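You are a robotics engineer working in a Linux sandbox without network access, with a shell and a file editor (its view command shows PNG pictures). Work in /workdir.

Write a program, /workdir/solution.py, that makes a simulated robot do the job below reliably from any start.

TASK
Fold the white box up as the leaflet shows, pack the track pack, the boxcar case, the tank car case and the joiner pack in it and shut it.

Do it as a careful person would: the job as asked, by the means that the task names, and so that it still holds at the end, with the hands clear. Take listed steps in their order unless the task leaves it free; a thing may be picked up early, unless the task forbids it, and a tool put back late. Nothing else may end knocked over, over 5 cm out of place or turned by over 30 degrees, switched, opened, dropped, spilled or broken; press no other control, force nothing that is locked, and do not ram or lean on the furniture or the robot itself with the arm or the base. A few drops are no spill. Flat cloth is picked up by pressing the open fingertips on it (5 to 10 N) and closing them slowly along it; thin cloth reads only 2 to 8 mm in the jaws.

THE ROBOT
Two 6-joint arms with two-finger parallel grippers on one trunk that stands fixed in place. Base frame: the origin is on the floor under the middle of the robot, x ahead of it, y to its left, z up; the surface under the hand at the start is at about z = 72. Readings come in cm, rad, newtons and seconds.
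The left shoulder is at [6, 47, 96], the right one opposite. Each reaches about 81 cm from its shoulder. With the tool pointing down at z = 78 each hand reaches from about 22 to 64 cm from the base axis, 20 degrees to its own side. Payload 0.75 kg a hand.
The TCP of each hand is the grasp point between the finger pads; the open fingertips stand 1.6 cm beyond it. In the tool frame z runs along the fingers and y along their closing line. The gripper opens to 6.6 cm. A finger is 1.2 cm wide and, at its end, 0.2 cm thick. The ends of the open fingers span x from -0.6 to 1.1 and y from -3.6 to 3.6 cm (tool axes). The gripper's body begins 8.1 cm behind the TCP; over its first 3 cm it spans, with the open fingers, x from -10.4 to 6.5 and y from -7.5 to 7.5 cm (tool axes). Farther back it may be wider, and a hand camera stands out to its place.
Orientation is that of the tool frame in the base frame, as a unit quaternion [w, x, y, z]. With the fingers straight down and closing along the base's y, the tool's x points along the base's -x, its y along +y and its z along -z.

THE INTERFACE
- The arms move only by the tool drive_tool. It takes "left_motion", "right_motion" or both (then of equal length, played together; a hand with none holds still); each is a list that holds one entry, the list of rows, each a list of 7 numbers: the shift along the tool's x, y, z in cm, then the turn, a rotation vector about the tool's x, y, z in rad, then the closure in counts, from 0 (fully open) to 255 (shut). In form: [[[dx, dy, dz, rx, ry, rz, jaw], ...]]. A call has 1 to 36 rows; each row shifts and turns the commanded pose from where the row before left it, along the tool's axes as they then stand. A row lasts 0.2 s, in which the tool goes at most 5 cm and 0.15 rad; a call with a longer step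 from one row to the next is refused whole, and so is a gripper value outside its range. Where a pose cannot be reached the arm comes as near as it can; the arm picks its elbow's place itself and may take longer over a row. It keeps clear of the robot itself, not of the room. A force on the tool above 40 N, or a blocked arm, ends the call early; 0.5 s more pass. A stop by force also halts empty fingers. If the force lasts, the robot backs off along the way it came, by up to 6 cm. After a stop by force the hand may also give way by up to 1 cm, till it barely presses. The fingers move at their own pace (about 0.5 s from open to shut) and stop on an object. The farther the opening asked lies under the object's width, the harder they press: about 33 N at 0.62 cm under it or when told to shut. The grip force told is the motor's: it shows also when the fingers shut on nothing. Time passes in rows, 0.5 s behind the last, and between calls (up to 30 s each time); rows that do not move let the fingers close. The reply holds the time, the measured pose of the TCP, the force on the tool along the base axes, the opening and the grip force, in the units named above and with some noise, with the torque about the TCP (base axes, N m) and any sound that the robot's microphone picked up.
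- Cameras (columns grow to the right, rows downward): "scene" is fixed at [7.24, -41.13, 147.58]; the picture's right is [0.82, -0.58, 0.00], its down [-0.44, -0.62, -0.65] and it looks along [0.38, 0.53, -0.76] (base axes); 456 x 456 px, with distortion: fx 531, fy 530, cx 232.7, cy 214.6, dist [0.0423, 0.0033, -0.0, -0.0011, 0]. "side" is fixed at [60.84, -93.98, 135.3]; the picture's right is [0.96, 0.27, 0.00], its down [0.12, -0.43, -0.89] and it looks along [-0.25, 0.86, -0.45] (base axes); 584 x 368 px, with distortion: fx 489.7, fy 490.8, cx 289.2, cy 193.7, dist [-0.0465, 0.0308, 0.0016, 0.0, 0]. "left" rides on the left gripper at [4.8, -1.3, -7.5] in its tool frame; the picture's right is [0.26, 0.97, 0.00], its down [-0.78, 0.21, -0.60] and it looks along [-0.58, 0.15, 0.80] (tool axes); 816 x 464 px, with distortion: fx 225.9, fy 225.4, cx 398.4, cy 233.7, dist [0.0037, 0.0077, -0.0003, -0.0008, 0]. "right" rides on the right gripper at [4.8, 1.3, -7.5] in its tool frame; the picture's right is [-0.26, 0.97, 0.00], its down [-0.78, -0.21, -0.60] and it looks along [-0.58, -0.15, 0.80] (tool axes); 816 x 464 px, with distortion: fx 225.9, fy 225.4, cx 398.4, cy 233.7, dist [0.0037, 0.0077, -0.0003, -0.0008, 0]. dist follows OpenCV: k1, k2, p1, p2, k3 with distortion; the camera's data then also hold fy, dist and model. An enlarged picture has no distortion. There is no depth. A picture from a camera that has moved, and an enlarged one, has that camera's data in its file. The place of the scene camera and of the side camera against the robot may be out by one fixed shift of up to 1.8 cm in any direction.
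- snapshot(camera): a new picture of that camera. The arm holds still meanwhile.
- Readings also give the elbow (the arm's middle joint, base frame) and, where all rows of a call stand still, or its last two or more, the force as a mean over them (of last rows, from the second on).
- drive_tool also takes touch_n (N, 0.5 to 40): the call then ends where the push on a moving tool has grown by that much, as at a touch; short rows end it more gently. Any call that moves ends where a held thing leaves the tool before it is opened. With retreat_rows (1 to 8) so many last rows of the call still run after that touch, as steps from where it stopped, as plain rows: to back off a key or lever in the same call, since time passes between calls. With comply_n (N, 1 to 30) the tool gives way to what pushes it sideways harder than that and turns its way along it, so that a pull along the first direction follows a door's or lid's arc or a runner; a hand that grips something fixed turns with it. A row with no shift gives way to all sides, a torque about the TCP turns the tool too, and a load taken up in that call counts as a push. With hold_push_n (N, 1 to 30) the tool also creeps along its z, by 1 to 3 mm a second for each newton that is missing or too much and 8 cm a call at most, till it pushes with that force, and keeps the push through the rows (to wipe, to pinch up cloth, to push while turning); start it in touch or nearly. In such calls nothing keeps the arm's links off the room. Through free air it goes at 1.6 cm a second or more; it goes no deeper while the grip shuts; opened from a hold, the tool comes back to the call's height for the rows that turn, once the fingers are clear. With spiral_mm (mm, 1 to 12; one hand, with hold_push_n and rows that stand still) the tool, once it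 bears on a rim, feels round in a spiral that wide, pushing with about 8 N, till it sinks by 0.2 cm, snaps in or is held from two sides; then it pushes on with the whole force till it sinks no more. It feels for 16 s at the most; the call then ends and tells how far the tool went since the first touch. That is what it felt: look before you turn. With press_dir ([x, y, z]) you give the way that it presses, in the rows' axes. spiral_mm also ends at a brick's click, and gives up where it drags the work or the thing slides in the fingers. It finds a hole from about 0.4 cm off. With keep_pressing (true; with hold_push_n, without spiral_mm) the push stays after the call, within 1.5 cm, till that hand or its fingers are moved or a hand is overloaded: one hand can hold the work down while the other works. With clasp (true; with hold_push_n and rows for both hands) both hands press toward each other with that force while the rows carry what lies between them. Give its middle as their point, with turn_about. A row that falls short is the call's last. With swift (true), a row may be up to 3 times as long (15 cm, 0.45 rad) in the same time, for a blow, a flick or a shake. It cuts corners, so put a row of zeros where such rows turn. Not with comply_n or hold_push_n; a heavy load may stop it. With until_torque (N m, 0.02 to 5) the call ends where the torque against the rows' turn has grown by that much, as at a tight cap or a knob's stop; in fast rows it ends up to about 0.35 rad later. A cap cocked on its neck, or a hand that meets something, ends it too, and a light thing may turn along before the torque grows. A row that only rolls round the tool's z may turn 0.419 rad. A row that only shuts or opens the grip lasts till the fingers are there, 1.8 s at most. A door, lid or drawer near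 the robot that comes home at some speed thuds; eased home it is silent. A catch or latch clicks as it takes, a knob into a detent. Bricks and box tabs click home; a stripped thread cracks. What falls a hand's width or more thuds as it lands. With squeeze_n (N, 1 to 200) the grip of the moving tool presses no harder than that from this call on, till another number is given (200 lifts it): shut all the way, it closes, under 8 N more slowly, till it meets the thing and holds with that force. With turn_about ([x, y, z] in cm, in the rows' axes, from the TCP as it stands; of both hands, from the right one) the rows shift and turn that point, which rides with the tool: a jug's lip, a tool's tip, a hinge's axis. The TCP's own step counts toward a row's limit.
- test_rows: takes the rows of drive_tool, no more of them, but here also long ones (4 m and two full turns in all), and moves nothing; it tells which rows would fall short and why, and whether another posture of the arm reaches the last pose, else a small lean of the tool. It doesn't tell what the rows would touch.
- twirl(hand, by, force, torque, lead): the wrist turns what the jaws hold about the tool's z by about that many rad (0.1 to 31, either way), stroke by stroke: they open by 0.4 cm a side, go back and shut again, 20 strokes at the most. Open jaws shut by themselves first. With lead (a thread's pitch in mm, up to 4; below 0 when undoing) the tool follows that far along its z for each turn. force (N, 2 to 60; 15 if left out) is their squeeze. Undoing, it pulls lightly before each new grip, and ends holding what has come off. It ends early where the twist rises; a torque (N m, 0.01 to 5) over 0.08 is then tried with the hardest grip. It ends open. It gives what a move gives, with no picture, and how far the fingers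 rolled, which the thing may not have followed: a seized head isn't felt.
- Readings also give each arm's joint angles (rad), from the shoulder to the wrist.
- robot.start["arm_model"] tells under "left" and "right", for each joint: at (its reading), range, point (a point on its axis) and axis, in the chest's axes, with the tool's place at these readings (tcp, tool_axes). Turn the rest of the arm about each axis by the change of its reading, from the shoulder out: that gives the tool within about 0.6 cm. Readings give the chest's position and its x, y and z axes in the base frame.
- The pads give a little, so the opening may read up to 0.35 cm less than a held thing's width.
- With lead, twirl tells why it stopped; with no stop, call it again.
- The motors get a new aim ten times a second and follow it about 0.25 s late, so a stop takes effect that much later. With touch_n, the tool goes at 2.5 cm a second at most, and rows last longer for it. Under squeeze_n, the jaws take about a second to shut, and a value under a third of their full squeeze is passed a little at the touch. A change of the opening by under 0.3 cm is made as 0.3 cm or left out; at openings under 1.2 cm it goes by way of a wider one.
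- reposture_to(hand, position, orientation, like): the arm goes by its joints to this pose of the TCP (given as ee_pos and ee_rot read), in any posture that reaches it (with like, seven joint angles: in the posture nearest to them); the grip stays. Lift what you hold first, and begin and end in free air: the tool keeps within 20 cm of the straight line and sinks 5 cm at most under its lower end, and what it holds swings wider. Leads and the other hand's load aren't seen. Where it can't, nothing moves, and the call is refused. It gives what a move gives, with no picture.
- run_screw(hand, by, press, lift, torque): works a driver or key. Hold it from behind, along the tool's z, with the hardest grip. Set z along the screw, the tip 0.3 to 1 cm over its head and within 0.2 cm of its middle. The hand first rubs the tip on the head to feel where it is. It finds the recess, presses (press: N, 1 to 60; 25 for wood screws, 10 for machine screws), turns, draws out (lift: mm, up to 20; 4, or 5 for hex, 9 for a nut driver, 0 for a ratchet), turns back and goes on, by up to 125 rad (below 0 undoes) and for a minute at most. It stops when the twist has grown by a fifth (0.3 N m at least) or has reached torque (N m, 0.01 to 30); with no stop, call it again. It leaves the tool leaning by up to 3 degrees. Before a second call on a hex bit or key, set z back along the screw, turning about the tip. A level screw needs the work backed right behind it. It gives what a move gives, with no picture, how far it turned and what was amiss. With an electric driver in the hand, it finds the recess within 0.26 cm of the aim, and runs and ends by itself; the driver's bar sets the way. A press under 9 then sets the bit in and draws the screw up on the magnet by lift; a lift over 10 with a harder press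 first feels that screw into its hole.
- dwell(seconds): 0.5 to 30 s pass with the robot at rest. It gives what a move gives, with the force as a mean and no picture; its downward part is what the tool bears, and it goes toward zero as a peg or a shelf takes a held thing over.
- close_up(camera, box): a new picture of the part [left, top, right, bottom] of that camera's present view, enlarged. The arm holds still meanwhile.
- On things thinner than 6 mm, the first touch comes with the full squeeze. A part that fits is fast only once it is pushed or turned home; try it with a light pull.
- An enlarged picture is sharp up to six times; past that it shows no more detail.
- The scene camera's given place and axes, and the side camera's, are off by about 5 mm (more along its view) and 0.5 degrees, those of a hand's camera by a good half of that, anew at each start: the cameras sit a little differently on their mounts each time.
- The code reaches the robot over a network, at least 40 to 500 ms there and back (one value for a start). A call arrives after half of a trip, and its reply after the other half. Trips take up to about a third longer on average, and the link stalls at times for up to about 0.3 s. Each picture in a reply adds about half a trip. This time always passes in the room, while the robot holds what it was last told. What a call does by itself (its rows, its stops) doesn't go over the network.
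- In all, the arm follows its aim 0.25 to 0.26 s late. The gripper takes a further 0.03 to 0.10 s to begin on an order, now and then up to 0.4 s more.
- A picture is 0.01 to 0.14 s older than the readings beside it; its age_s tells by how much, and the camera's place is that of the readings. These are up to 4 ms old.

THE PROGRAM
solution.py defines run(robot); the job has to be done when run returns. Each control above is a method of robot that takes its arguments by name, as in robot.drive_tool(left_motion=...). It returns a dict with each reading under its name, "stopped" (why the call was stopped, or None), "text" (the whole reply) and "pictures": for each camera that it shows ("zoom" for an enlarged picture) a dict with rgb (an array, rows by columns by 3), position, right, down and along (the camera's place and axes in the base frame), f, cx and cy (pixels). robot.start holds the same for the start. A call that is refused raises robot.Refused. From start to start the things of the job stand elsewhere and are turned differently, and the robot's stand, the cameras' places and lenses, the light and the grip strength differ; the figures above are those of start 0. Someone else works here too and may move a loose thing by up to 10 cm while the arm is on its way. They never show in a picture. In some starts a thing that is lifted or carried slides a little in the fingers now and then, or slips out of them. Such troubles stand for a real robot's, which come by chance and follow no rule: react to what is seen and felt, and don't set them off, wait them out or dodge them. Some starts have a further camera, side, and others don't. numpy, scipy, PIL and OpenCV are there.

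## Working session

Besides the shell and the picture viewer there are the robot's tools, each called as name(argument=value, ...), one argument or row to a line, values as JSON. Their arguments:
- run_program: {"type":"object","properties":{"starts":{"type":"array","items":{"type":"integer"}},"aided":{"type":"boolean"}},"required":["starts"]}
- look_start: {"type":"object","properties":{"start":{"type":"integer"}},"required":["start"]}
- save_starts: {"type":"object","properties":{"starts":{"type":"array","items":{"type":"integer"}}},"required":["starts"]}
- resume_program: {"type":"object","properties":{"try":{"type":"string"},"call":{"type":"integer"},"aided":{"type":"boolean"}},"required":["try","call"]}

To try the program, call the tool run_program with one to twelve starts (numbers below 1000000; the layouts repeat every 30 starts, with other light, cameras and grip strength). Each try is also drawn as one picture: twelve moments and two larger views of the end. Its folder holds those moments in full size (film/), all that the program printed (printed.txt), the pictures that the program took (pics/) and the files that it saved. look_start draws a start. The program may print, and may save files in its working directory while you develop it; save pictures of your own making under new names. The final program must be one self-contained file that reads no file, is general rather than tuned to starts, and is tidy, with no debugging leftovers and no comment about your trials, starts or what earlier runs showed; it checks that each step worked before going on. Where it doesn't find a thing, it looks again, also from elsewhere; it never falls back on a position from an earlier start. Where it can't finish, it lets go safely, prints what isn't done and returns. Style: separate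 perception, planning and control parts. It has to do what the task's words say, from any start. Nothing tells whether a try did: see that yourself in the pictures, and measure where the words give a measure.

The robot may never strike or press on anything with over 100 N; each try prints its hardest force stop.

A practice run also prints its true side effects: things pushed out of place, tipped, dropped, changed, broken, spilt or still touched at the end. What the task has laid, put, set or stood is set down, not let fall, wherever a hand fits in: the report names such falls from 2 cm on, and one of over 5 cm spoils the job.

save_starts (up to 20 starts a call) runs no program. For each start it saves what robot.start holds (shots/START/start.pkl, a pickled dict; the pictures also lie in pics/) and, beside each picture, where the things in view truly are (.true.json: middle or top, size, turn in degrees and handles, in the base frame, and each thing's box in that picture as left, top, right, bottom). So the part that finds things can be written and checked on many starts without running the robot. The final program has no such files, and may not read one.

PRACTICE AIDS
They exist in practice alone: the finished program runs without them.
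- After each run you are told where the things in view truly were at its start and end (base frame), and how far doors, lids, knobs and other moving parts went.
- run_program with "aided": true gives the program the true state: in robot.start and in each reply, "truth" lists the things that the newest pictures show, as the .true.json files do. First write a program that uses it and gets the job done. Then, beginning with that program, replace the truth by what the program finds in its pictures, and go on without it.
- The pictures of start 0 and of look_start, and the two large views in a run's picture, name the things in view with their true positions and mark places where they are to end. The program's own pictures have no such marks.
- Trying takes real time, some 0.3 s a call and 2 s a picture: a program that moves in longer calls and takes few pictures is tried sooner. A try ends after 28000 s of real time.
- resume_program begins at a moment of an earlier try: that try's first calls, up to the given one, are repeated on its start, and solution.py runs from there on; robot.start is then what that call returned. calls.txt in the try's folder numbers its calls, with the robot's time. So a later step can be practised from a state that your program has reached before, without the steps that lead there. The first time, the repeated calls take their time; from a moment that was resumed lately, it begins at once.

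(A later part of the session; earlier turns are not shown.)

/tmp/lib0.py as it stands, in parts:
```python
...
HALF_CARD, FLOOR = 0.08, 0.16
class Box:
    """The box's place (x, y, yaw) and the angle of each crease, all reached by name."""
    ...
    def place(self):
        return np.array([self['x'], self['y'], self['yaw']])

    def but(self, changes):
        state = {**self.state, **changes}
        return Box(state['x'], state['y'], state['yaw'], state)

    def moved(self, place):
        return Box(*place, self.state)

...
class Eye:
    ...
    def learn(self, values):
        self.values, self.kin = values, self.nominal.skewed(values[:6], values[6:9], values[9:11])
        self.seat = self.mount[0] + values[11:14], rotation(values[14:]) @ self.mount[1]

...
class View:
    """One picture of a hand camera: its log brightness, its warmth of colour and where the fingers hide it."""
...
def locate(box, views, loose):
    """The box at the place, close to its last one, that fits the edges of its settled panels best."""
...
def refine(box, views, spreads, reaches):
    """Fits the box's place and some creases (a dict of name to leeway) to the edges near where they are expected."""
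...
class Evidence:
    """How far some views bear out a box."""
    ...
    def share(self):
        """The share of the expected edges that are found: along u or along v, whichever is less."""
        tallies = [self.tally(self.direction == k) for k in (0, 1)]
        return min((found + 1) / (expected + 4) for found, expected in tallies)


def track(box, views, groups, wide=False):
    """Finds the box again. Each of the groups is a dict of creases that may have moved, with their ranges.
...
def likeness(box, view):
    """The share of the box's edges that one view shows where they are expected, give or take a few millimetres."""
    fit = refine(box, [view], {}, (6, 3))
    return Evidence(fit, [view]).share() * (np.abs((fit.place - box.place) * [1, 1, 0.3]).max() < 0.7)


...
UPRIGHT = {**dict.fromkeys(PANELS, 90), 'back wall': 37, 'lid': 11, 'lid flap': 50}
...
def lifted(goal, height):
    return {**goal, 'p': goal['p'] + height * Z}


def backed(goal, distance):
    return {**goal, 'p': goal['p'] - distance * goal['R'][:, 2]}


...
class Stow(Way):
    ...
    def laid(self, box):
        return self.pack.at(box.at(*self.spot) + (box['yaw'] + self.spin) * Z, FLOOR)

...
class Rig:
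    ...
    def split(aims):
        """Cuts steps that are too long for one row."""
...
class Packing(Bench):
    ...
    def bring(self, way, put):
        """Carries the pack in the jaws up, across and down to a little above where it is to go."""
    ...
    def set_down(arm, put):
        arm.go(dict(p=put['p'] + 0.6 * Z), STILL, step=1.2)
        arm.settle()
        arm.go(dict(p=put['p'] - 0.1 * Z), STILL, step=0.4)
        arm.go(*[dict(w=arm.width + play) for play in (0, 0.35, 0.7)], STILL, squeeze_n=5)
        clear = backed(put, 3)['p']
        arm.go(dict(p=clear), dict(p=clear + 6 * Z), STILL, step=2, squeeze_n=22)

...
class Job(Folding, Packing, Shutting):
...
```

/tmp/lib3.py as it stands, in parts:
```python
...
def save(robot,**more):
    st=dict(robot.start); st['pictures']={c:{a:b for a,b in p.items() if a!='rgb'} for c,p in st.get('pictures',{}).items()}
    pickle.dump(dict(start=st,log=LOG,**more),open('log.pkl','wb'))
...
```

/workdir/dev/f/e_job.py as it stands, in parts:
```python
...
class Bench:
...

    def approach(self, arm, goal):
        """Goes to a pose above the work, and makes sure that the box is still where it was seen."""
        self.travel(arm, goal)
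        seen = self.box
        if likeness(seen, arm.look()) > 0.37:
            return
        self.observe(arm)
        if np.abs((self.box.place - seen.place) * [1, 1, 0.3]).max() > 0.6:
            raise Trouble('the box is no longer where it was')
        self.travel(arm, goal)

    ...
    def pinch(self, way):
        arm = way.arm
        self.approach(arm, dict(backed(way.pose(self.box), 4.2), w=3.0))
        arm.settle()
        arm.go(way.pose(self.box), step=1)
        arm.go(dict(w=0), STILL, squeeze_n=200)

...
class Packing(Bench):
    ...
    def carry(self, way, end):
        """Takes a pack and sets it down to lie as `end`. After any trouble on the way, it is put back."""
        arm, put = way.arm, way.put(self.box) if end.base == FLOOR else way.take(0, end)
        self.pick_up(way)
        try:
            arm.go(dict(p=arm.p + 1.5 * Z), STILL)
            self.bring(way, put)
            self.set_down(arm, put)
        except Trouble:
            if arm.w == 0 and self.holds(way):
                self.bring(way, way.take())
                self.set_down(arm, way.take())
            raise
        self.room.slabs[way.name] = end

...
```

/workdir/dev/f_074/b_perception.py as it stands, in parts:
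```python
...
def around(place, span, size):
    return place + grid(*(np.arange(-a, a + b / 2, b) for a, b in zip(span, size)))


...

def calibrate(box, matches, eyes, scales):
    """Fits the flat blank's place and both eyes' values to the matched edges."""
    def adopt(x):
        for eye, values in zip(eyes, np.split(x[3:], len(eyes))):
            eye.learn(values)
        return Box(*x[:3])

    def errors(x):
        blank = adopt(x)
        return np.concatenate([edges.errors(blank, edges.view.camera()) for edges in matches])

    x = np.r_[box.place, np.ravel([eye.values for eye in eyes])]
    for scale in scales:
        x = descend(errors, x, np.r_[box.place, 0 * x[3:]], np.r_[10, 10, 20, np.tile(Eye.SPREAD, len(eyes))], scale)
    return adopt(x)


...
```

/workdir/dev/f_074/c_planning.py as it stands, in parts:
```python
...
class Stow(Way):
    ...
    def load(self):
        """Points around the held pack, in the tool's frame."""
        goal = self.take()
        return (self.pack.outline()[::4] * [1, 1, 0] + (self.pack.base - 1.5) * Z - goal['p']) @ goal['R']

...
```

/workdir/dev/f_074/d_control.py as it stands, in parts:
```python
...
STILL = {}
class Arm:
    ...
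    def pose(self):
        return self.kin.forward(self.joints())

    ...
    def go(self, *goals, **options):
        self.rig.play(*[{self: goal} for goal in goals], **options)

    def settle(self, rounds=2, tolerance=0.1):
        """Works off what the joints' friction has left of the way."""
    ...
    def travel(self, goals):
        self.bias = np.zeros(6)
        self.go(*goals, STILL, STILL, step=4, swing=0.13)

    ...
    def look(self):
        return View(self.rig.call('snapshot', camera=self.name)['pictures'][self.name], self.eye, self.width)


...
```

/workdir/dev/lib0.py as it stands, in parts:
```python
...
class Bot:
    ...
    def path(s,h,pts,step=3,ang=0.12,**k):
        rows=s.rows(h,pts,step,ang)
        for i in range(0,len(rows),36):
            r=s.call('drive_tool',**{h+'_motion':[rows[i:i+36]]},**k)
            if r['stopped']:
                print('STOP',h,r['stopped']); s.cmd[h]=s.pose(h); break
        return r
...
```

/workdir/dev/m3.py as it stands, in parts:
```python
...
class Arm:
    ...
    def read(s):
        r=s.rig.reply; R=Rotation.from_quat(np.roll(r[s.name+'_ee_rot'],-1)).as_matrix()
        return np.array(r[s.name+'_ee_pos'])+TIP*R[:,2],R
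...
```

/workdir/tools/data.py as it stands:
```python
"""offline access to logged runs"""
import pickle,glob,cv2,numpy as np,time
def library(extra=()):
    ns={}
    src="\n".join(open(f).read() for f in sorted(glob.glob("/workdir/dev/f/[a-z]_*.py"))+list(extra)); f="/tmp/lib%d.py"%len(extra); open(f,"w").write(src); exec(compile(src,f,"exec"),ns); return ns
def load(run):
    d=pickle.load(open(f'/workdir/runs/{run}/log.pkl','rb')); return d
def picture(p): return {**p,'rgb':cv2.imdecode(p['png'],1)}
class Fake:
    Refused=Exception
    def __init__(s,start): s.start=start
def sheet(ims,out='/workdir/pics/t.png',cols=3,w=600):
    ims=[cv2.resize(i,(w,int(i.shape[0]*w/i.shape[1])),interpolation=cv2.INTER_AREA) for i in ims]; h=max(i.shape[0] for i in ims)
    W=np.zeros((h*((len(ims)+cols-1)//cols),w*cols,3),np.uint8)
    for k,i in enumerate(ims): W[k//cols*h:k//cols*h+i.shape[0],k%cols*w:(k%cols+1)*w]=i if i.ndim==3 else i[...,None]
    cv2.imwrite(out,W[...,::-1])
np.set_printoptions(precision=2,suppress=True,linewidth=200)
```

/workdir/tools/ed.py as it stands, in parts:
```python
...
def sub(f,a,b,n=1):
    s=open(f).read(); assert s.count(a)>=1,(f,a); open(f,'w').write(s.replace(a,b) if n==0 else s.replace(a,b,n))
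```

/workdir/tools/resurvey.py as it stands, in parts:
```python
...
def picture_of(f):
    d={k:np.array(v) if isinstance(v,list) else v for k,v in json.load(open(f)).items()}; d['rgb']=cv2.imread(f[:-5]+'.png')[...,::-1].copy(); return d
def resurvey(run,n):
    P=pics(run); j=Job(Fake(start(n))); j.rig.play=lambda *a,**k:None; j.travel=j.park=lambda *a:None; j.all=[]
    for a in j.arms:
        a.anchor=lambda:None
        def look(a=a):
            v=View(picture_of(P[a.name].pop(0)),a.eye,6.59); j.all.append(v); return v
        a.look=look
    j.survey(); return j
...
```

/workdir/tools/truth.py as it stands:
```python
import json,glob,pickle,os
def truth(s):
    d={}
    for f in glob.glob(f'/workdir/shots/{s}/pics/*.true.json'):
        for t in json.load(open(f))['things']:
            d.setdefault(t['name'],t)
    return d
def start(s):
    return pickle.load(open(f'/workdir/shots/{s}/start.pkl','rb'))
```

View /workdir/pics/t.png

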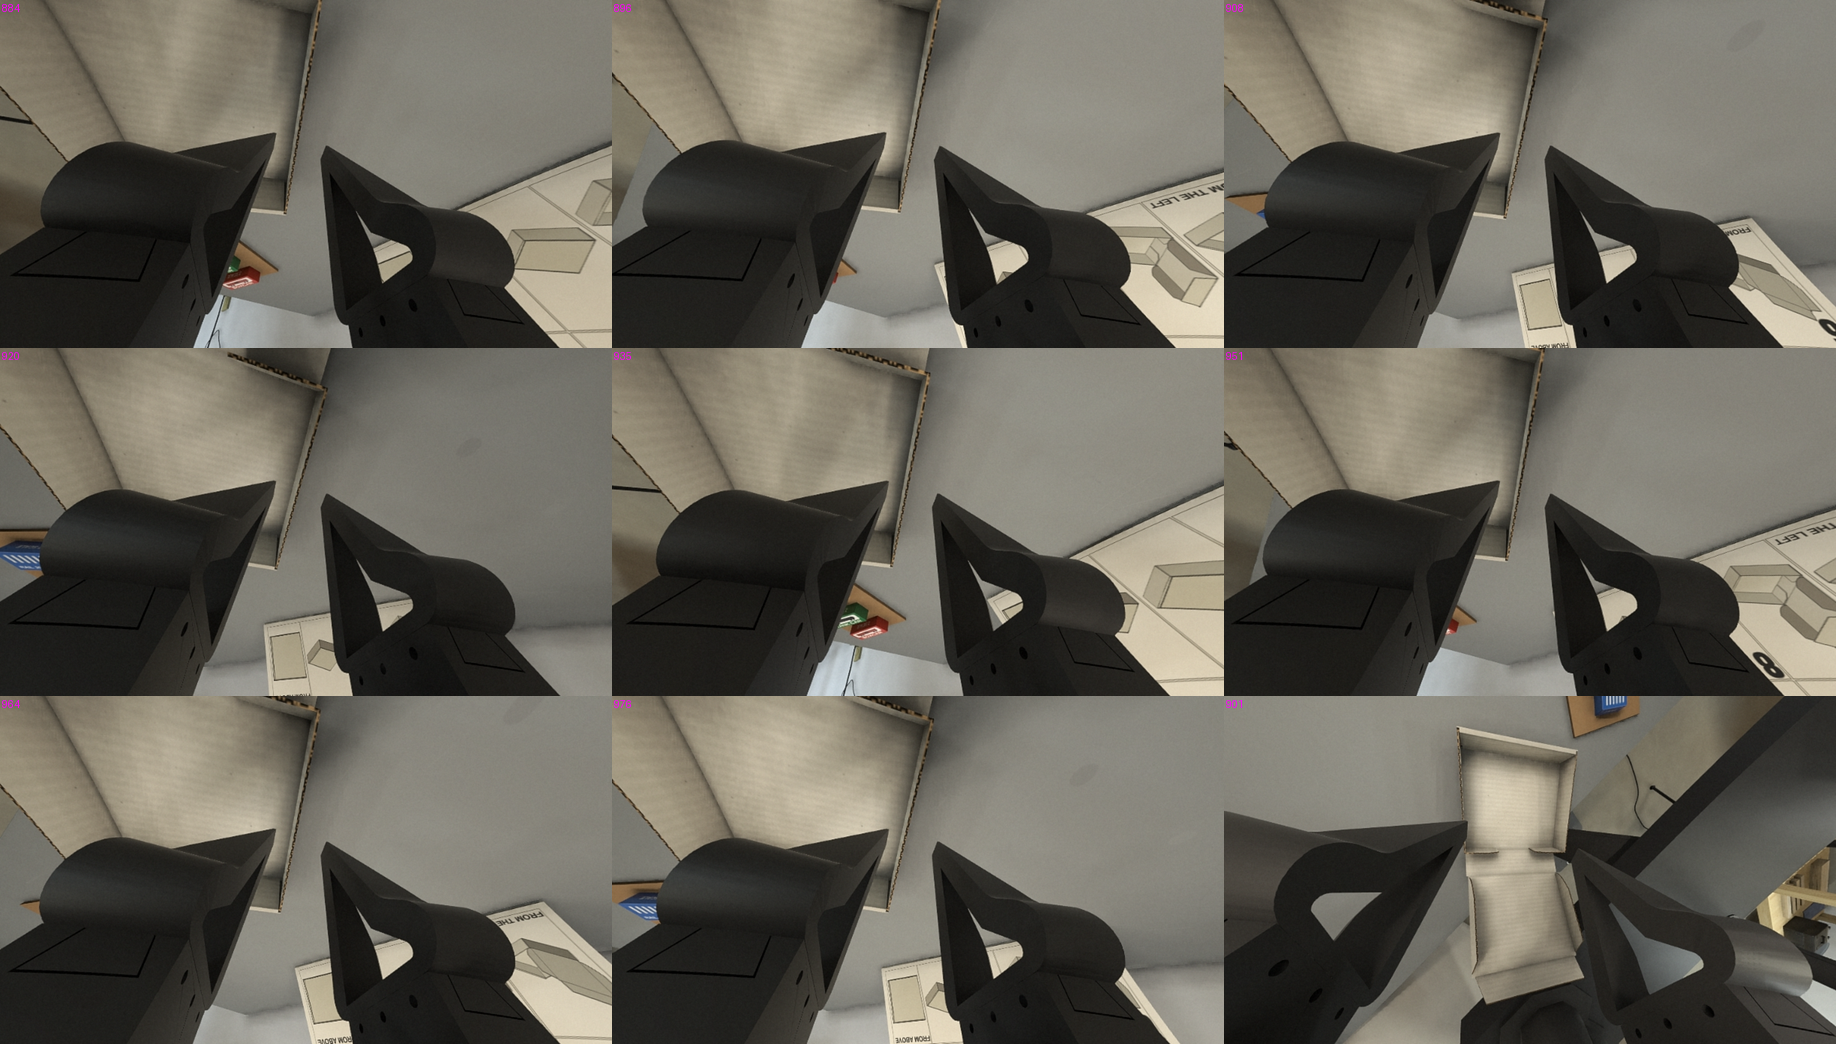

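```bash
cd /workdir; cat tools/creep.py | head -30; grep -n "^def locate" -A16 dev/f/b_perception.py;  grep -n "^def relocate" -A24 dev/f/b_perception.py; python3 - <<'EOF'
import pickle
R=pickle.load(open('/workdir/dev/rooms2.pkl','rb'))
print({n:round(float(R[n][-1]['edge']),1) for n in sorted(R)})
EOF
awk '$1>=850 && $1<=1030 && /snapshot/ {printf "%s:%s ",$1,$2}' runs/074_start133/calls.txt; sed -n 219,250p dev/f/c_planning.py
```

```text
import sys,glob,os; sys.path.insert(0,'/workdir/tools')
from data import *
for p in sorted(glob.glob('/workdir/runs/06[34]_*')):
    run=os.path.basename(p); d=load(run); rows=[]
    last={}
    for i,l in enumerate(d['log']):
        r=l['reply']; T={t['name'].replace('white box ',''):t for t in r.get('truth') or []}; last.update(T)
        if l['tag'] in('raise the back wall','pack the box') and 't' in r and 'white box' in T:
            rows.append((i+1,l['tag'][:5],round(r['t']),T['white box']['centre'][:2],T['white box']['yaw'],last.get('back wall',{}).get('now'),last.get('lid',{}).get('now'),last.get('lid flap',{}).get('now'),last.get('right lid wing',{}).get('now'),last.get('left lid wing',{}).get('now')))
    k=[j for j,x in enumerate(rows) if x[1]=='pack ']
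    if k: print(run,'max bw',max(x[5] or 0 for x in rows[:k[0]]),'| ',rows[k[0]-3][2:],rows[k[0]+4][2:5])
315:def locate(box, views, loose):
316-    """The box at the place, close to its last one, that fits the edges of its settled panels best."""
317-    changes, offsets = around(0, (2.4, 2.4, 7), (0.2, 0.2, 0.7)).astype(np.float32), np.arange(-42, 42.1, 0.5)
318-    scores = -1.5 * np.linalg.norm(changes * [1, 1, 0.3], axis=1)
319-    for view in views:
320-        edges = Edges(box, view)
321-        use = np.flatnonzero(~family(loose)[edges.index])
322-        if len(use):
323-            slopes = [edges.offsets(box.moved(box.place + 0.1 * d), view.camera()) * 10 for d in np.eye(3)]
324-            merit = (edges.strength(offsets) / 0.15).clip(0, 1)
325-            merit = ndimage.uniform_filter1d(ndimage.maximum_filter1d(merit, 5), 3)
326-            merit = (merit - merit.mean(1, keepdims=True)) * edges.weight[:, None]
327-            for k in use:
328-                scores += merit[k].take((changes @ [2 * slope[k] for slope in slopes] + 80.5).astype(int), mode='clip')
329-    return box.moved(box.place + changes[scores.argmax()])
330-
331-
304:def relocate(box, views, loose):
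305-    """The box at the place, anywhere near its last one, where its settled panels stand out best from the table."""
306-    places, scores = around(box.place, (13.5, 13.5, 45), (1.5, 1.5, 5)), 0
307-    for view in views:
308-        edges = Edges(box, view, anywhere=True)
309-        use = (edges.sign > 0) & ~family(loose)[edges.index]
310-        points, out = box.local(edges.points(box))[use][::2], (edges.out @ box.R)[use][::2]
311-        scores = scores + contrast(view, view.broad() / 0.3, points - 1.2 * out, points + 1.2 * out, places)
312-    return box.moved(places[scores.argmax()])
313-
314-
315-def locate(box, views, loose):
316-    """The box at the place, close to its last one, that fits the edges of its settled panels best."""
317-    changes, offsets = around(0, (2.4, 2.4, 7), (0.2, 0.2, 0.7)).astype(np.float32), np.arange(-42, 42.1, 0.5)
318-    scores = -1.5 * np.linalg.norm(changes * [1, 1, 0.3], axis=1)
319-    for view in views:
320-        edges = Edges(box, view)
321-        use = np.flatnonzero(~family(loose)[edges.index])
322-        if len(use):
323-            slopes = [edges.offsets(box.moved(box.place + 0.1 * d), view.camera()) * 10 for d in np.eye(3)]
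324-            merit = (edges.strength(offsets) / 0.15).clip(0, 1)
325-            merit = ndimage.uniform_filter1d(ndimage.maximum_filter1d(merit, 5), 3)
326-            merit = (merit - merit.mean(1, keepdims=True)) * edges.weight[:, None]
327-            for k in use:
328-                scores += merit[k].take((changes @ [2 * slope[k] for slope in slopes] + 80.5).astype(int), mode='clip')
{0: 21.9, 1: 16.5, 2: 21.6, 3: 21.8, 4: 22.2, 5: 16.6, 6: 16.8, 7: 21.4, 8: 22.1, 9: 21.6, 10: 21.8, 11: 16.2, 12: 20.9, 13: 32.4, 14: 17.2, 15: 16.9, 16: 32.6, 17: 26.6, 18: 21.6, 19: 16.5, 20: 26.6, 21: 21.8, 22: 31.5, 23: 31.8, 24: 27.2, 25: 21.2, 26: 22.0, 27: 21.5, 28: 26.9, 29: 21.8}
850:2176.3 852:2179.4 854:2185.7 856:2201.2 866:2219.6 868:2222.8 871:2237.4 873:2242.8 875:2250.1 877:2252.3 880:2261.4 882:2265.2 884:2268.9 887:2288.0 890:2299.1 892:2303.2 894:2305.4 896:2308.9 899:2329.9 902:2339.8 904:2343.6 906:2346.0 908:2349.8 911:2369.9 921:2388.3 923:2391.5 926:2404.8 928:2409.0 933:2437.0 937:2440.4 953:2464.5 956:2474.2 958:2477.6 961:2495.8 963:2498.4 967:2516.3 971:2519.7 988:2545.5 991:2554.9 993:2558.0 996:2570.1 998:2572.7 1001:2585.2 1005:2588.7 1024:2621.3 1026:2625.2 1030:2646.4 class Lid(Way):
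    """A way in which the left hand's shut fingertips push the lid from behind."""

    @staticmethod
    def push(box, wall, lid):
        lean = np.interp(wall + lid, [30, 90, 180], [-62, -50, -25])
        return dict(p=box.but({'back wall': wall, 'lid': lid}).on('lid', 0, 27, -0.2), R=leaning(box, lean), w=0.0)

    def behind(self, box):
        """Where these fingertips come down, beyond the lid's end."""
        low = box['back wall'] + box['lid'] < 32
        return dict(self.push(box, 0, 0), p=box.at(0, 37, 4.5) if low else box.at(0, 32, 6))


class Scoop(Lid):
    """The right hand pitches the box by its front wall, so that the left one gets under the lid."""

    PITCH = 16

    @property
    def cost(self):
        return abs(self.tilt - 25) / 15

    def clamp(self, box, pitch=0.0, z=2.8):
        pitched = turn(box.R[:, 0], pitch)
        return dict(p=box.at(0, -8.5) + pitched @ box.R @ [0, 0.3, z], R=pitched @ leaning(box, 0, self.tilt))

    def poses(self, box):
        pushes = [self.behind(box)] + [self.push(box, *key) for key in ((20, 0), (55, 0), (90, 0), (90, 30))]
        clamps = [dict(self.clamp(box, *key), w=2.5) for key in ((0, 7.5), (0, 2.8), (self.PITCH, 2.8))]
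        return [(self.left, pushes), (self.right, clamps)]
```

```bash
cd /workdir; cat > /tmp/r133b.py <<'EOF'
import sys,time; sys.argv=sys.argv[:1]
exec(open('/workdir/tools/resurvey.py').read().split("if __name__")[0])
j=Job(Fake(start(133)))
for a,v in zip(j.arms,pickle.load(open('/tmp/v133.pkl','rb'))): a.eye.learn(v)
eye=j.left.eye
def V(k,w=6.59): return View(picture_of(f'/workdir/runs/074_start133/pics/{k}_left.json'),eye,w)
np.set_printoptions(suppress=True)
A={**UPRIGHT,'back wall':30,'lid':13}
for k,seen,after in ((884,(41.54,14.46,24.78),(41.63,16.43,33.3)),(896,(41.65,16.99,35.13),(41.65,19.13,44.2)),(908,(41.61,19.36,44.87),(41.4,20.86,50.7)),(920,(41.38,21.14,51.75),None),(935,(40.85,14.5,20.54),(41.12,15.88,25.6)),(951,(41.35,17.73,32.99),(41.54,19.56,40.65)),(964,(41.47,19.85,41.4),(41.26,21.39,47.2)),(976,(41.18,21.74,48.67),None)):
    box=Box(*seen).but(A); v=V(k,3.0); t=time.time()
    f=refine(locate(box,[v],[]),[v],{},(4,3,2)); print(k,seen,'->',f.place.round(2),'later',after,'share %.2f'%Evidence(f,[v]).share(),'likeness %.2f'%likeness(f,v),'%.1fs'%(time.time()-t),flush=True)
EOF
OMP_NUM_THREADS=1 python3 /tmp/r133b.py; python3 - <<'EOF'
from PIL import Image, ImageDraw
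import glob,os
o=Image.new('RGB',(9*204,10*116))
for r,n in enumerate((156,144)):
    fs=sorted(glob.glob(f'runs/074_start{n}/pics/*.png'),key=lambda f:int(os.path.basename(f).split('_')[0]))
    for i,f in enumerate(fs[-56:-11]):
        im=Image.open(f).convert('RGB').resize((204,116),Image.LANCZOS); ImageDraw.Draw(im).text((2,2),f'{n} '+os.path.basename(f)[:-4],fill=(255,0,255)); o.paste(im,(204*(i%9),116*(i//9+5*r)))
o.save('pics/t.png')
EOF
```

```text
884 (41.54, 14.46, 24.78) -> [41.64 15.89 31.2 ] later (41.63, 16.43, 33.3) share 0.77 likeness 0.77 0.0s
896 (41.65, 16.99, 35.13) -> [41.66 18.5  40.77] later (41.65, 19.13, 44.2) share 0.79 likeness 0.79 0.0s
908 (41.61, 19.36, 44.87) -> [41.46 20.35 48.7 ] later (41.4, 20.86, 50.7) share 0.58 likeness 0.67 0.0s
920 (41.38, 21.14, 51.75) -> [41.2  21.86 52.82] later None share 0.71 likeness 0.76 0.0s
935 (40.85, 14.5, 20.54) -> [40.96 15.6  24.24] later (41.12, 15.88, 25.6) share 0.76 likeness 0.76 0.0s
951 (41.35, 17.73, 32.99) -> [41.48 18.91 37.32] later (41.54, 19.56, 40.65) share 0.77 likeness 0.77 0.0s
964 (41.47, 19.85, 41.4) -> [41.28 20.94 45.14] later (41.26, 21.39, 47.2) share 0.64 likeness 0.64 0.0s
976 (41.18, 21.74, 48.67) -> [41.26 22.28 50.39] later None share 0.44 likeness 0.44 0.0s
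```

View /workdir/pics/t.png

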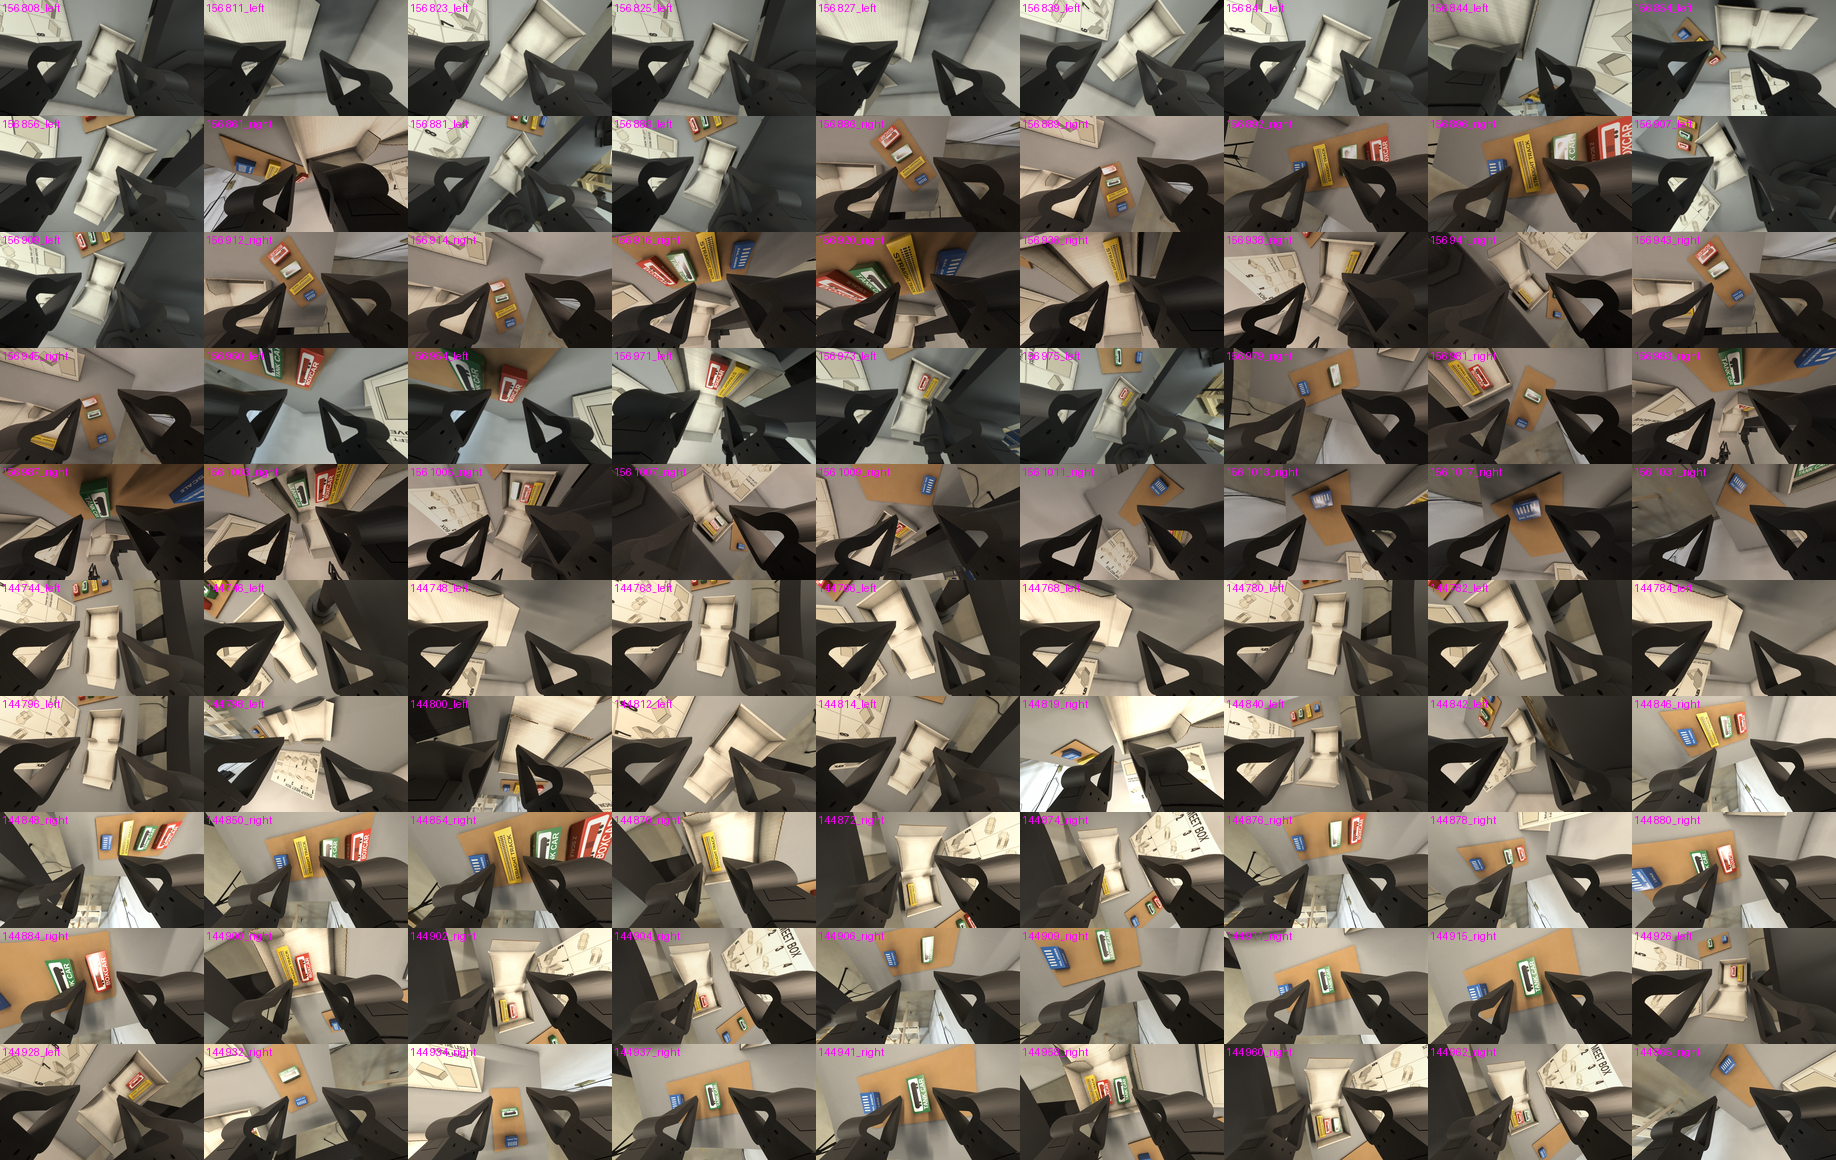

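```bash
cd /workdir; cat > /tmp/e.py <<'EOF'
import sys; sys.path.insert(0,'/workdir/tools')
from ed import *
sub(B,'''def calibrate(box, matches, eyes, scales):
''','''def catch_up(box, view):
    """The box at another place close by, if one view clearly shows it there and not at its last place."""
    if (before := likeness(box, view)) > 0.37:
        return box
    guesses = [locate(box.moved(place), [view], []) for place in around(box.place, (2.5, 2.5, 8), (2.5, 2.5, 8))]
    fits = [refine(guess, [view], {}, (4, 3, 2)) for guess in guesses]
    shares = [Evidence(fit, [view]).share() for fit in fits]
    return fits[np.argmax(shares)] if max(shares) > max(0.5, before + 0.25) else box


def calibrate(box, matches, eyes, scales):
''')
sub(E,'''    def approach(self, arm, goal):
        """Goes to a pose above the work, and makes sure that the box is still where it was seen."""
        self.travel(arm, goal)
        seen = self.box
        if likeness(seen, arm.look()) > 0.37:
            return
''','''    def keep_up(self, view):
        """Notes where the box has crept to, if a close view shows that it has. Tells if so."""
        seen, self.box = self.box, catch_up(self.box, view)
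        return self.box is not seen

    def approach(self, arm, goal, nimble=False):
        """Goes to a pose above the work, and makes sure that the box is still there, or with `nimble` close by."""
        self.travel(arm, goal)
        seen, view = self.box, arm.look()
        if likeness(seen, view) > 0.37 or nimble and self.keep_up(view):
            return
''')
sub(E,'''        self.approach(arm, dict(backed(way.pose(self.box), 4.2), w=3.0))
        arm.settle()
''','''        self.approach(arm, dict(backed(way.pose(self.box), 4.2), w=3.0), nimble=True)
        arm.go(backed(way.pose(self.box), 4.2))
        arm.settle()
''')
sub(E,'''            self.bring(way, put)
            self.set_down(arm, put)
        except Trouble:''','''            self.bring(way, put)
            if end.base == FLOOR and self.keep_up(arm.look()):
                put, end = way.put(self.box), way.laid(self.box)
                arm.go(lifted(put, 7), STILL)
            self.set_down(arm, put)
        except Trouble:''')
EOF
python3 /tmp/e.py; grep -n "^def around" -A6 dev/f/*.py; grep -n "^def lifted\|^def backed" -A3 dev/f/*.py; grep -n "def share" -A8 dev/f/b_perception.py; grep -n "def look" -A6 dev/f/d_control.py;  grep -n "def play" -A28 dev/f/d_control.py; grep -n "def library" -A6 tools/data.py; grep -n "^def refine" -A26 dev/f/b_perception.py
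```

```text
dev/f/b_perception.py:278:def around(place, span, size):
dev/f/b_perception.py-279-    return place + grid(*(np.arange(-a, a + b / 2, b) for a, b in zip(span, size)))
dev/f/b_perception.py-280-
dev/f/b_perception.py-281-
dev/f/b_perception.py-282-def align(box, view):
dev/f/b_perception.py-283-    """The edges that match once the view has been shifted and turned to fit the box."""
dev/f/b_perception.py-284-    for reach in (12, 9, 6, 4, 3, 3):
dev/f/c_planning.py:27:def lifted(goal, height):
dev/f/c_planning.py-28-    return {**goal, 'p': goal['p'] + height * Z}
dev/f/c_planning.py-29-
dev/f/c_planning.py-30-
dev/f/c_planning.py:31:def backed(goal, distance):
dev/f/c_planning.py-32-    return {**goal, 'p': goal['p'] - distance * goal['R'][:, 2]}
dev/f/c_planning.py-33-
dev/f/c_planning.py-34-
392:    def share(self):
393-        """The share of the expected edges that are found: along u or along v, whichever is less."""
394-        tallies = [self.tally(self.direction == k) for k in (0, 1)]
395-        return min((found + 1) / (expected + 4) for found, expected in tallies)
396-
397-
398-def track(box, views, groups, wide=False):
399-    """Finds the box again. Each of the groups is a dict of creases that may have moved, with their ranges.
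400-
142:    def look(self):
143-        return View(self.rig.call('snapshot', camera=self.name)['pictures'][self.name], self.eye, self.width)
144-
145-
146-class Rig:
147-    """Both arms, and the line to the robot."""
148-
167:    def play(self, *stages, step=3.0, swing=0.1, **options):
168-        """Plays stages, each a dict of arm to goal, with at most `step` cm and `swing` rad a row."""
169-        aims = {arm: [] for arm in self.arms if any(arm in stage for stage in stages)}
170-        before = {arm: dict(vars(arm)) for arm in aims}
171-        try:
172-            for stage in stages:
173-                rows = max(arm.row_count(stage.get(arm, STILL), step, swing) for arm in aims)
174-                count = max(1, int(np.ceil(rows - 1e-6)))
175-                for arm in aims:
176-                    aims[arm] += arm.aims(stage.get(arm, STILL), count)
177-        except Trouble:
178-            for arm in aims:
179-                vars(arm).update(before[arm])
180-            raise
181-        self.send(aims, options)
182-
183-    def send(self, aims, options):
184-        while any(aims.values()):
185-            aims = self.split(aims)
186-            reply = self.call('drive_tool', **{arm.name + '_motion': arm.encode(aims[arm][:36]) for arm in aims},
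187-                              **options)
188-            done = 36
189-            if reply['stopped'] and 'left the tool' in reply['stopped']:
190-                done = min(int(re.search(r'row (\d+)', reply['stopped'])[1]), max(map(len, aims.values())) - 1)
191-                for arm in self.arms:
192-                    arm.command = arm.reading()
193-            elif reply['stopped'] or 'out of reach' in reply['text']:
194-                for arm in self.arms:
195-                    arm.sync()
3:def library(extra=()):
4-    ns={}
5-    src="\n".join(open(f).read() for f in sorted(glob.glob("/workdir/dev/f/[a-z]_*.py"))+list(extra)); f="/tmp/lib%d.py"%len(extra); open(f,"w").write(src); exec(compile(src,f,"exec"),ns); return ns
6-def load(run):
7-    d=pickle.load(open(f'/workdir/runs/{run}/log.pkl','rb')); return d
8-def picture(p): return {**p,'rgb':cv2.imdecode(p['png'],1)}
9-class Fake:
332:def refine(box, views, spreads, reaches):
333-    """Fits the box's place and some creases (a dict of name to leeway) to the edges near where they are expected."""
334-    keys = [*PLACE, *spreads]
335-    spread = np.r_[0.5, 0.5, 2, list(spreads.values()), np.tile([0.0015] * 3, len(views))]
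336-    x = prior = np.r_[[box[key] for key in keys], np.zeros(3 * len(views))]
337-
338-    def errors(x):
339-        shape, shakes = box.but(dict(zip(keys, x))), x[len(keys):].reshape(-1, 3)
340-        return np.concatenate([edges.errors(shape, edges.view.camera(np.r_[0, 0, 0, shake]))
341-                               for edges, shake in zip(matches, shakes)])
342-
343-    for reach in reaches:
344-        matches = [Edges(box, view).match(reach) for view in views]
345-        x = descend(errors, x, prior, spread, reach / 4)
346-        box = box.but(dict(zip(keys, x)))
347-    return box
348-
349-
350-def support(box, views, reach):
351-    return sum(Edges(box, view).match(reach).support() for view in views)
352-
353-
354-def scan(box, views, ranges):
355-    """The box with these creases at the angles, within their ranges, that the views bear out best."""
356-    size, reach = (3.0, 2.5) if len(ranges) == 1 else (5.0, 6)
357-    tries = grid(*(np.arange(low, high + 1, size) for low, high in ranges.values()))
358-    scores, shapes = np.array([support(box.but(dict(zip(ranges, angles))), views, reach) for angles in tries]), []
```

save_starts(
  starts=[156,144,136],
)

```text
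shots/156: start.pkl, pics/000_scene.true.json, pics/000_right.true.json, pics/000_left.true.json, pics/000_side.true.json
shots/144: start.pkl, pics/000_scene.true.json, pics/000_right.true.json, pics/000_left.true.json, pics/000_side.true.json
shots/136: start.pkl, pics/000_scene.true.json, pics/000_right.true.json, pics/000_left.true.json, pics/000_side.true.json
```

```bash
cd /workdir; cat > /tmp/cu.py <<'EOF'
import sys,time; runs=sys.argv[1:]; sys.argv=sys.argv[:1]
exec(open('/workdir/tools/resurvey.py').read().split("if __name__")[0])
np.set_printoptions(suppress=True)
rng=np.random.default_rng(0)
END={133:(39.9,13.3,17),156:(33.4,10.1,3),144:(41.3,1.7,-3),136:(37.9,10.5,5)}
for n in map(int,runs):
    j=resurvey(f'074_start{n}',n); eyes={a.name:a.eye for a in j.arms}
    fs=sorted(glob.glob(f'/workdir/runs/074_start{n}/pics/*.json'),key=lambda p:int(os.path.basename(p).split('_')[0]))[-75:-5]
    num=[int(os.path.basename(f).split('_')[0]) for f in fs]; cam=[f[:-5].split('_')[-1] for f in fs]
    for i in range(2,len(fs)-2):
        if not(14<=num[i]-num[i-1]<=19 and num[i-1]-num[i-2]<=5 and cam[i]==cam[i+1]==cam[i+2]==cam[i-1]): continue
        pic=picture_of(fs[i])
        if pic['position'][2]-72>26: continue
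        vs=[View(picture_of(f),eyes[cam[i]],4.4) for f in fs[i+1:i+3]]
        box=track(Box(*END[n]).but(UPRIGHT),vs,({'back wall':(15,60),'lid':(0,25)},),True)
        if Evidence(box,vs).share()<0.6: continue
        for painted in 0,1:
            p=dict(pic,rgb=pic['rgb'].copy())
            if painted:
                cv2.fillPoly(p['rgb'],[np.int32([[330,330],[430,345],[490,40],[400,25]])],(220,180,40))
            v=View(p,eyes[cam[i]],3.6 if painted else 4.4); t=time.time(); same=catch_up(box,v); out=[]
            for k in range(6):
                d=rng.uniform(-1,1,3)*[3.5,3.5,13]; g=box.moved(box.place+d); r=catch_up(g,v)
                out.append('kept' if r is g else '%.1f'%np.abs((r.place-box.place)*[1,1,0.3]).max())
            print(n,num[i],cam[i],'paint' if painted else '     ','likeness %.2f'%likeness(box,v),'true:', 'kept' if same is box else (same.place-box.place).round(1),'moved:',out,'%.1fs'%((time.time()-t)/6),flush=True)
EOF
(OMP_NUM_THREADS=1 python3 /tmp/cu.py 133 156 > /tmp/p1.txt 2>&1 & OMP_NUM_THREADS=1 python3 /tmp/cu.py 144 136 > /tmp/p2.txt 2>&1; wait); cat /tmp/p1.txt /tmp/p2.txt
```

```text
133 1019 left       likeness 0.86 true: kept moved: ['0.1', '0.1', '0.1', '0.1', '0.1', 'kept'] 1.2s
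133 1019 left paint likeness 0.32 true: kept moved: ['kept', 'kept', 'kept', 'kept', 'kept', 'kept'] 1.3s
133 1054 left       likeness 0.62 true: kept moved: ['0.2', '0.2', '0.3', '0.1', '0.1', '0.3'] 1.2s
133 1054 left paint likeness 0.12 true: kept moved: ['kept', 'kept', 'kept', 'kept', 'kept', 'kept'] 1.3s
133 1118 left       likeness 0.87 true: kept moved: ['0.0', '0.0', '0.0', '0.0', '0.0', '0.0'] 1.6s
133 1118 left paint likeness 0.31 true: kept moved: ['kept', 'kept', 'kept', 'kept', 'kept', 'kept'] 1.7s
133 1155 left       likeness 0.74 true: kept moved: ['0.1', '0.3', '0.1', '0.3', '0.1', '0.1'] 1.4s
133 1155 left paint likeness 0.29 true: kept moved: ['kept', 'kept', 'kept', 'kept', 'kept', 'kept'] 1.2s
133 1217 left       likeness 0.85 true: kept moved: ['0.3', '0.0', '0.3', '0.1', '0.0', '0.2'] 0.9s
133 1217 left paint likeness 0.04 true: kept moved: ['kept', 'kept', 'kept', 'kept', 'kept', 'kept'] 1.0s
133 1252 left       likeness 0.86 true: kept moved: ['0.0', '0.0', '0.0', '0.0', '0.0', '0.0'] 1.2s
133 1252 left paint likeness 0.04 true: kept moved: ['kept', 'kept', 'kept', 'kept', 'kept', 'kept'] 1.6s
133 1312 left       likeness 0.88 true: kept moved: ['0.1', '0.2', '0.0', '0.0', '0.0', '0.0'] 1.2s
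133 1312 left paint likeness 0.04 true: kept moved: ['kept', 'kept', 'kept', 'kept', 'kept', 'kept'] 1.4s
156 971 left       likeness 0.47 true: kept moved: ['kept', 'kept', 'kept', 'kept', 'kept', 'kept'] 1.5s
156 971 left paint likeness 0.47 true: kept moved: ['0.1', 'kept', 'kept', '0.1', '0.1', 'kept'] 1.5s
156 1057 left       likeness 0.50 true: kept moved: ['0.2', '0.2', 'kept', '0.2', '0.2', '0.2'] 1.2s
156 1057 left paint likeness 0.38 true: kept moved: ['kept', 'kept', 'kept', 'kept', 'kept', 'kept'] 0.8s
144 958 right       likeness 0.66 true: kept moved: ['0.1', '0.3', '0.1', '0.2', '0.2', '0.2'] 1.1s
144 958 right paint likeness 0.30 true: kept moved: ['kept', 'kept', 'kept', 'kept', 'kept', 'kept'] 1.4s
144 988 right       likeness 0.61 true: kept moved: ['kept', '0.1', '0.2', '0.2', 'kept', 'kept'] 1.3s
144 988 right paint likeness 0.34 true: kept moved: ['kept', 'kept', 'kept', 'kept', 'kept', 'kept'] 1.7s
136 1009 left       likeness 0.87 true: kept moved: ['0.2', '0.2', '0.2', '0.1', '0.2', '0.2'] 1.5s
136 1009 left paint likeness 0.04 true: kept moved: ['kept', 'kept', 'kept', 'kept', 'kept', 'kept'] 1.7s
136 1072 left       likeness 0.09 true: kept moved: ['kept', 'kept', 'kept', 'kept', 'kept', 'kept'] 1.7s
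136 1072 left paint likeness 0.05 true: kept moved: ['kept', 'kept', 'kept', 'kept', 'kept', 'kept'] 1.4s
```

```bash
cd /workdir; grep -n "^class View" -A62 dev/f/b_perception.py; grep -n "^class Evidence" -A30 dev/f/b_perception.py; python3 - <<'EOF'
from PIL import Image
import glob,os
fs=sorted(glob.glob('runs/072_start16/pics/*right.png'),key=lambda f:int(os.path.basename(f).split('_')[0]))[-5:-2]
o=Image.new('RGB',(3*612,2*348))
for i,f in enumerate(fs+['runs/074_start133/pics/1118_left.png','runs/074_start133/pics/1217_left.png','runs/074_start144/pics/870_right.png']):
    o.paste(Image.open(f).convert('RGB').resize((612,348)),(612*(i%3),348*(i//3)))
o.save('pics/t.png')
EOF
```

```text
46:class View:
47-    """One picture of a hand camera: its log brightness, its warmth of colour and where the fingers hide it."""
48-
49-    def __init__(self, picture, eye, width):
50-        self.eye, self.q = eye, eye.joints(picture)
51-        self.lens = {key: value for key, value in picture.items() if key != 'rgb'}
52-        rgb = cv2.GaussianBlur(picture['rgb'].astype(np.float32), (0, 0), 0.8)
53-        self.rgb, self.light = rgb.round().astype(np.uint8), np.log(rgb.mean(2) + 5)
54-        self.warmth = cv2.GaussianBlur(np.log((rgb[..., 0] + 15) / (rgb[..., 2] + 15)), (0, 0), 1.0)
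55-        hidden = np.zeros(self.light.shape, np.uint8)
56-        for side in (1, -1):
57-            pixels = self.project((FINGER + [0, width / 2, 0]) * [1, side, 1], eye.seat)
58-            cv2.fillConvexPoly(hidden, cv2.convexHull(pixels.clip(-3000, 3000).astype(np.int32)), 1)
59-        self.hidden = cv2.dilate(hidden, np.ones((13, 13), np.uint8)) > 0
60-        self.hidden[[0, -1]] = self.hidden[:, [0, -1]] = True
61-        self.free = ~self.hidden & (cv2.erode(self.light, np.ones((3, 3), np.uint8)) > np.log(50))
62-        self.shake = np.zeros(6)
63-
64-    def masked(self, image):
65-        """The image with nan where the fingers or other black things are."""
66-        return np.where(self.free, image, np.nan)
67-
68-    def broad(self):
69-        return self.masked(cv2.GaussianBlur(self.light, (0, 0), 2.0))
70-
71-    def camera(self, shake=None):
72-        (position, axes), shake = self.eye.camera(self.q), self.shake if shake is None else shake
73-        return position + shake[:3], rotation(shake[3:]) @ axes
74-
75-    def project(self, points, camera):
76-        d, lens = (points - camera[0]) @ camera[1], self.lens
77-        depth = np.maximum(d[..., 2], 0.01)
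78-        x, y = np.clip(d[..., 0] / depth, -9, 9), np.clip(d[..., 1] / depth, -9, 9)
79-        k1, k2, p1, p2, k3 = lens.get('dist', np.zeros(5))
80-        r2 = np.minimum(x * x + y * y, 6)
81-        gain = 1 + r2 * (k1 + r2 * (k2 + r2 * k3))
82-        x, y = x * gain + 2 * p1 * x * y + p2 * (r2 + 2 * x * x), y * gain + p1 * (r2 + 2 * y * y) + 2 * p2 * x * y
83-        return np.stack([lens['cx'] + lens['f'] * x, lens['cy'] + lens.get('fy', lens['f']) * y], -1)
84-
85-    @staticmethod
86-    def pick(image, pixels):
87-        """The image's values at the nearest pixels."""
88-        return image[tuple((pixels[..., 1 - k] + 0.5).clip(0, image.shape[k] - 1).astype(int) for k in (0, 1))]
89-
90-    @staticmethod
91-    def blend(image, pixels):
92-        """The image's values between pixels, for a two-dimensional array of them."""
93-        if not pixels.size:
94-            return np.zeros(pixels.shape[:2])
95-        return cv2.remap(image, pixels.astype(np.float32), None, cv2.INTER_LINEAR, borderMode=cv2.BORDER_REPLICATE)
96-
97-
98-def border_samples(spacing=0.6):
99-    """Points along every panel's border: the panel's number, the point and the way out of the panel."""
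100-    samples = []
101-    for number, (_, _, _, outline) in enumerate(PANELS.values()):
102-        corners = np.c_[outline, np.zeros(len(outline))]
103-        sense = np.sign(np.cross(corners, np.roll(corners, -1, 0))[:, 2].sum())
104-        for a, b in zip(corners, np.roll(corners, -1, 0)):
105-            count = int(np.linalg.norm(b - a) / spacing)
106-            samples += [(number, a + (b - a) * (i + 0.5) / count, sense * cross(unit(b - a), Z)) for i in range(count)]
107-    return [np.array(column) for column in zip(*samples)]
108-
366:class Evidence:
367-    """How far some views bear out a box."""
368-
369-    def __init__(self, box, views):
370-        matches = [Edges(box, view).match(2) for view in views]
371-        self.index, weight, sign, cut, out, self.agreeing = (
372-            np.concatenate([getattr(edges, key) for edges in matches])
373-            for key in ('index', 'weight', 'sign', 'cut', 'out', 'agreeing'))
374-        self.weight = weight * np.where(cut | (sign > 0), 1, 0.3)
375-        self.direction = np.abs(out @ box.R[:, :2]).argmax(1)
376-
377-    def tally(self, part):
378-        return self.weight[part] @ self.agreeing[part], self.weight[part].sum()
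379-
380-    def of(self, name):
381-        """How much is found of the borders that move with a crease, and how much of them is expected to show."""
382-        return self.tally(family([name])[self.index])
383-
384-    def confirms(self, name):
385-        found, expected = self.of(name)
386-        return found > 0.4 * expected + 1.5
387-
388-    def denies(self, name):
389-        found, expected = self.of(name)
390-        return found < 0.35 * expected - 2
391-
392-    def share(self):
393-        """The share of the expected edges that are found: along u or along v, whichever is less."""
394-        tallies = [self.tally(self.direction == k) for k in (0, 1)]
395-        return min((found + 1) / (expected + 4) for found, expected in tallies)
396-
```

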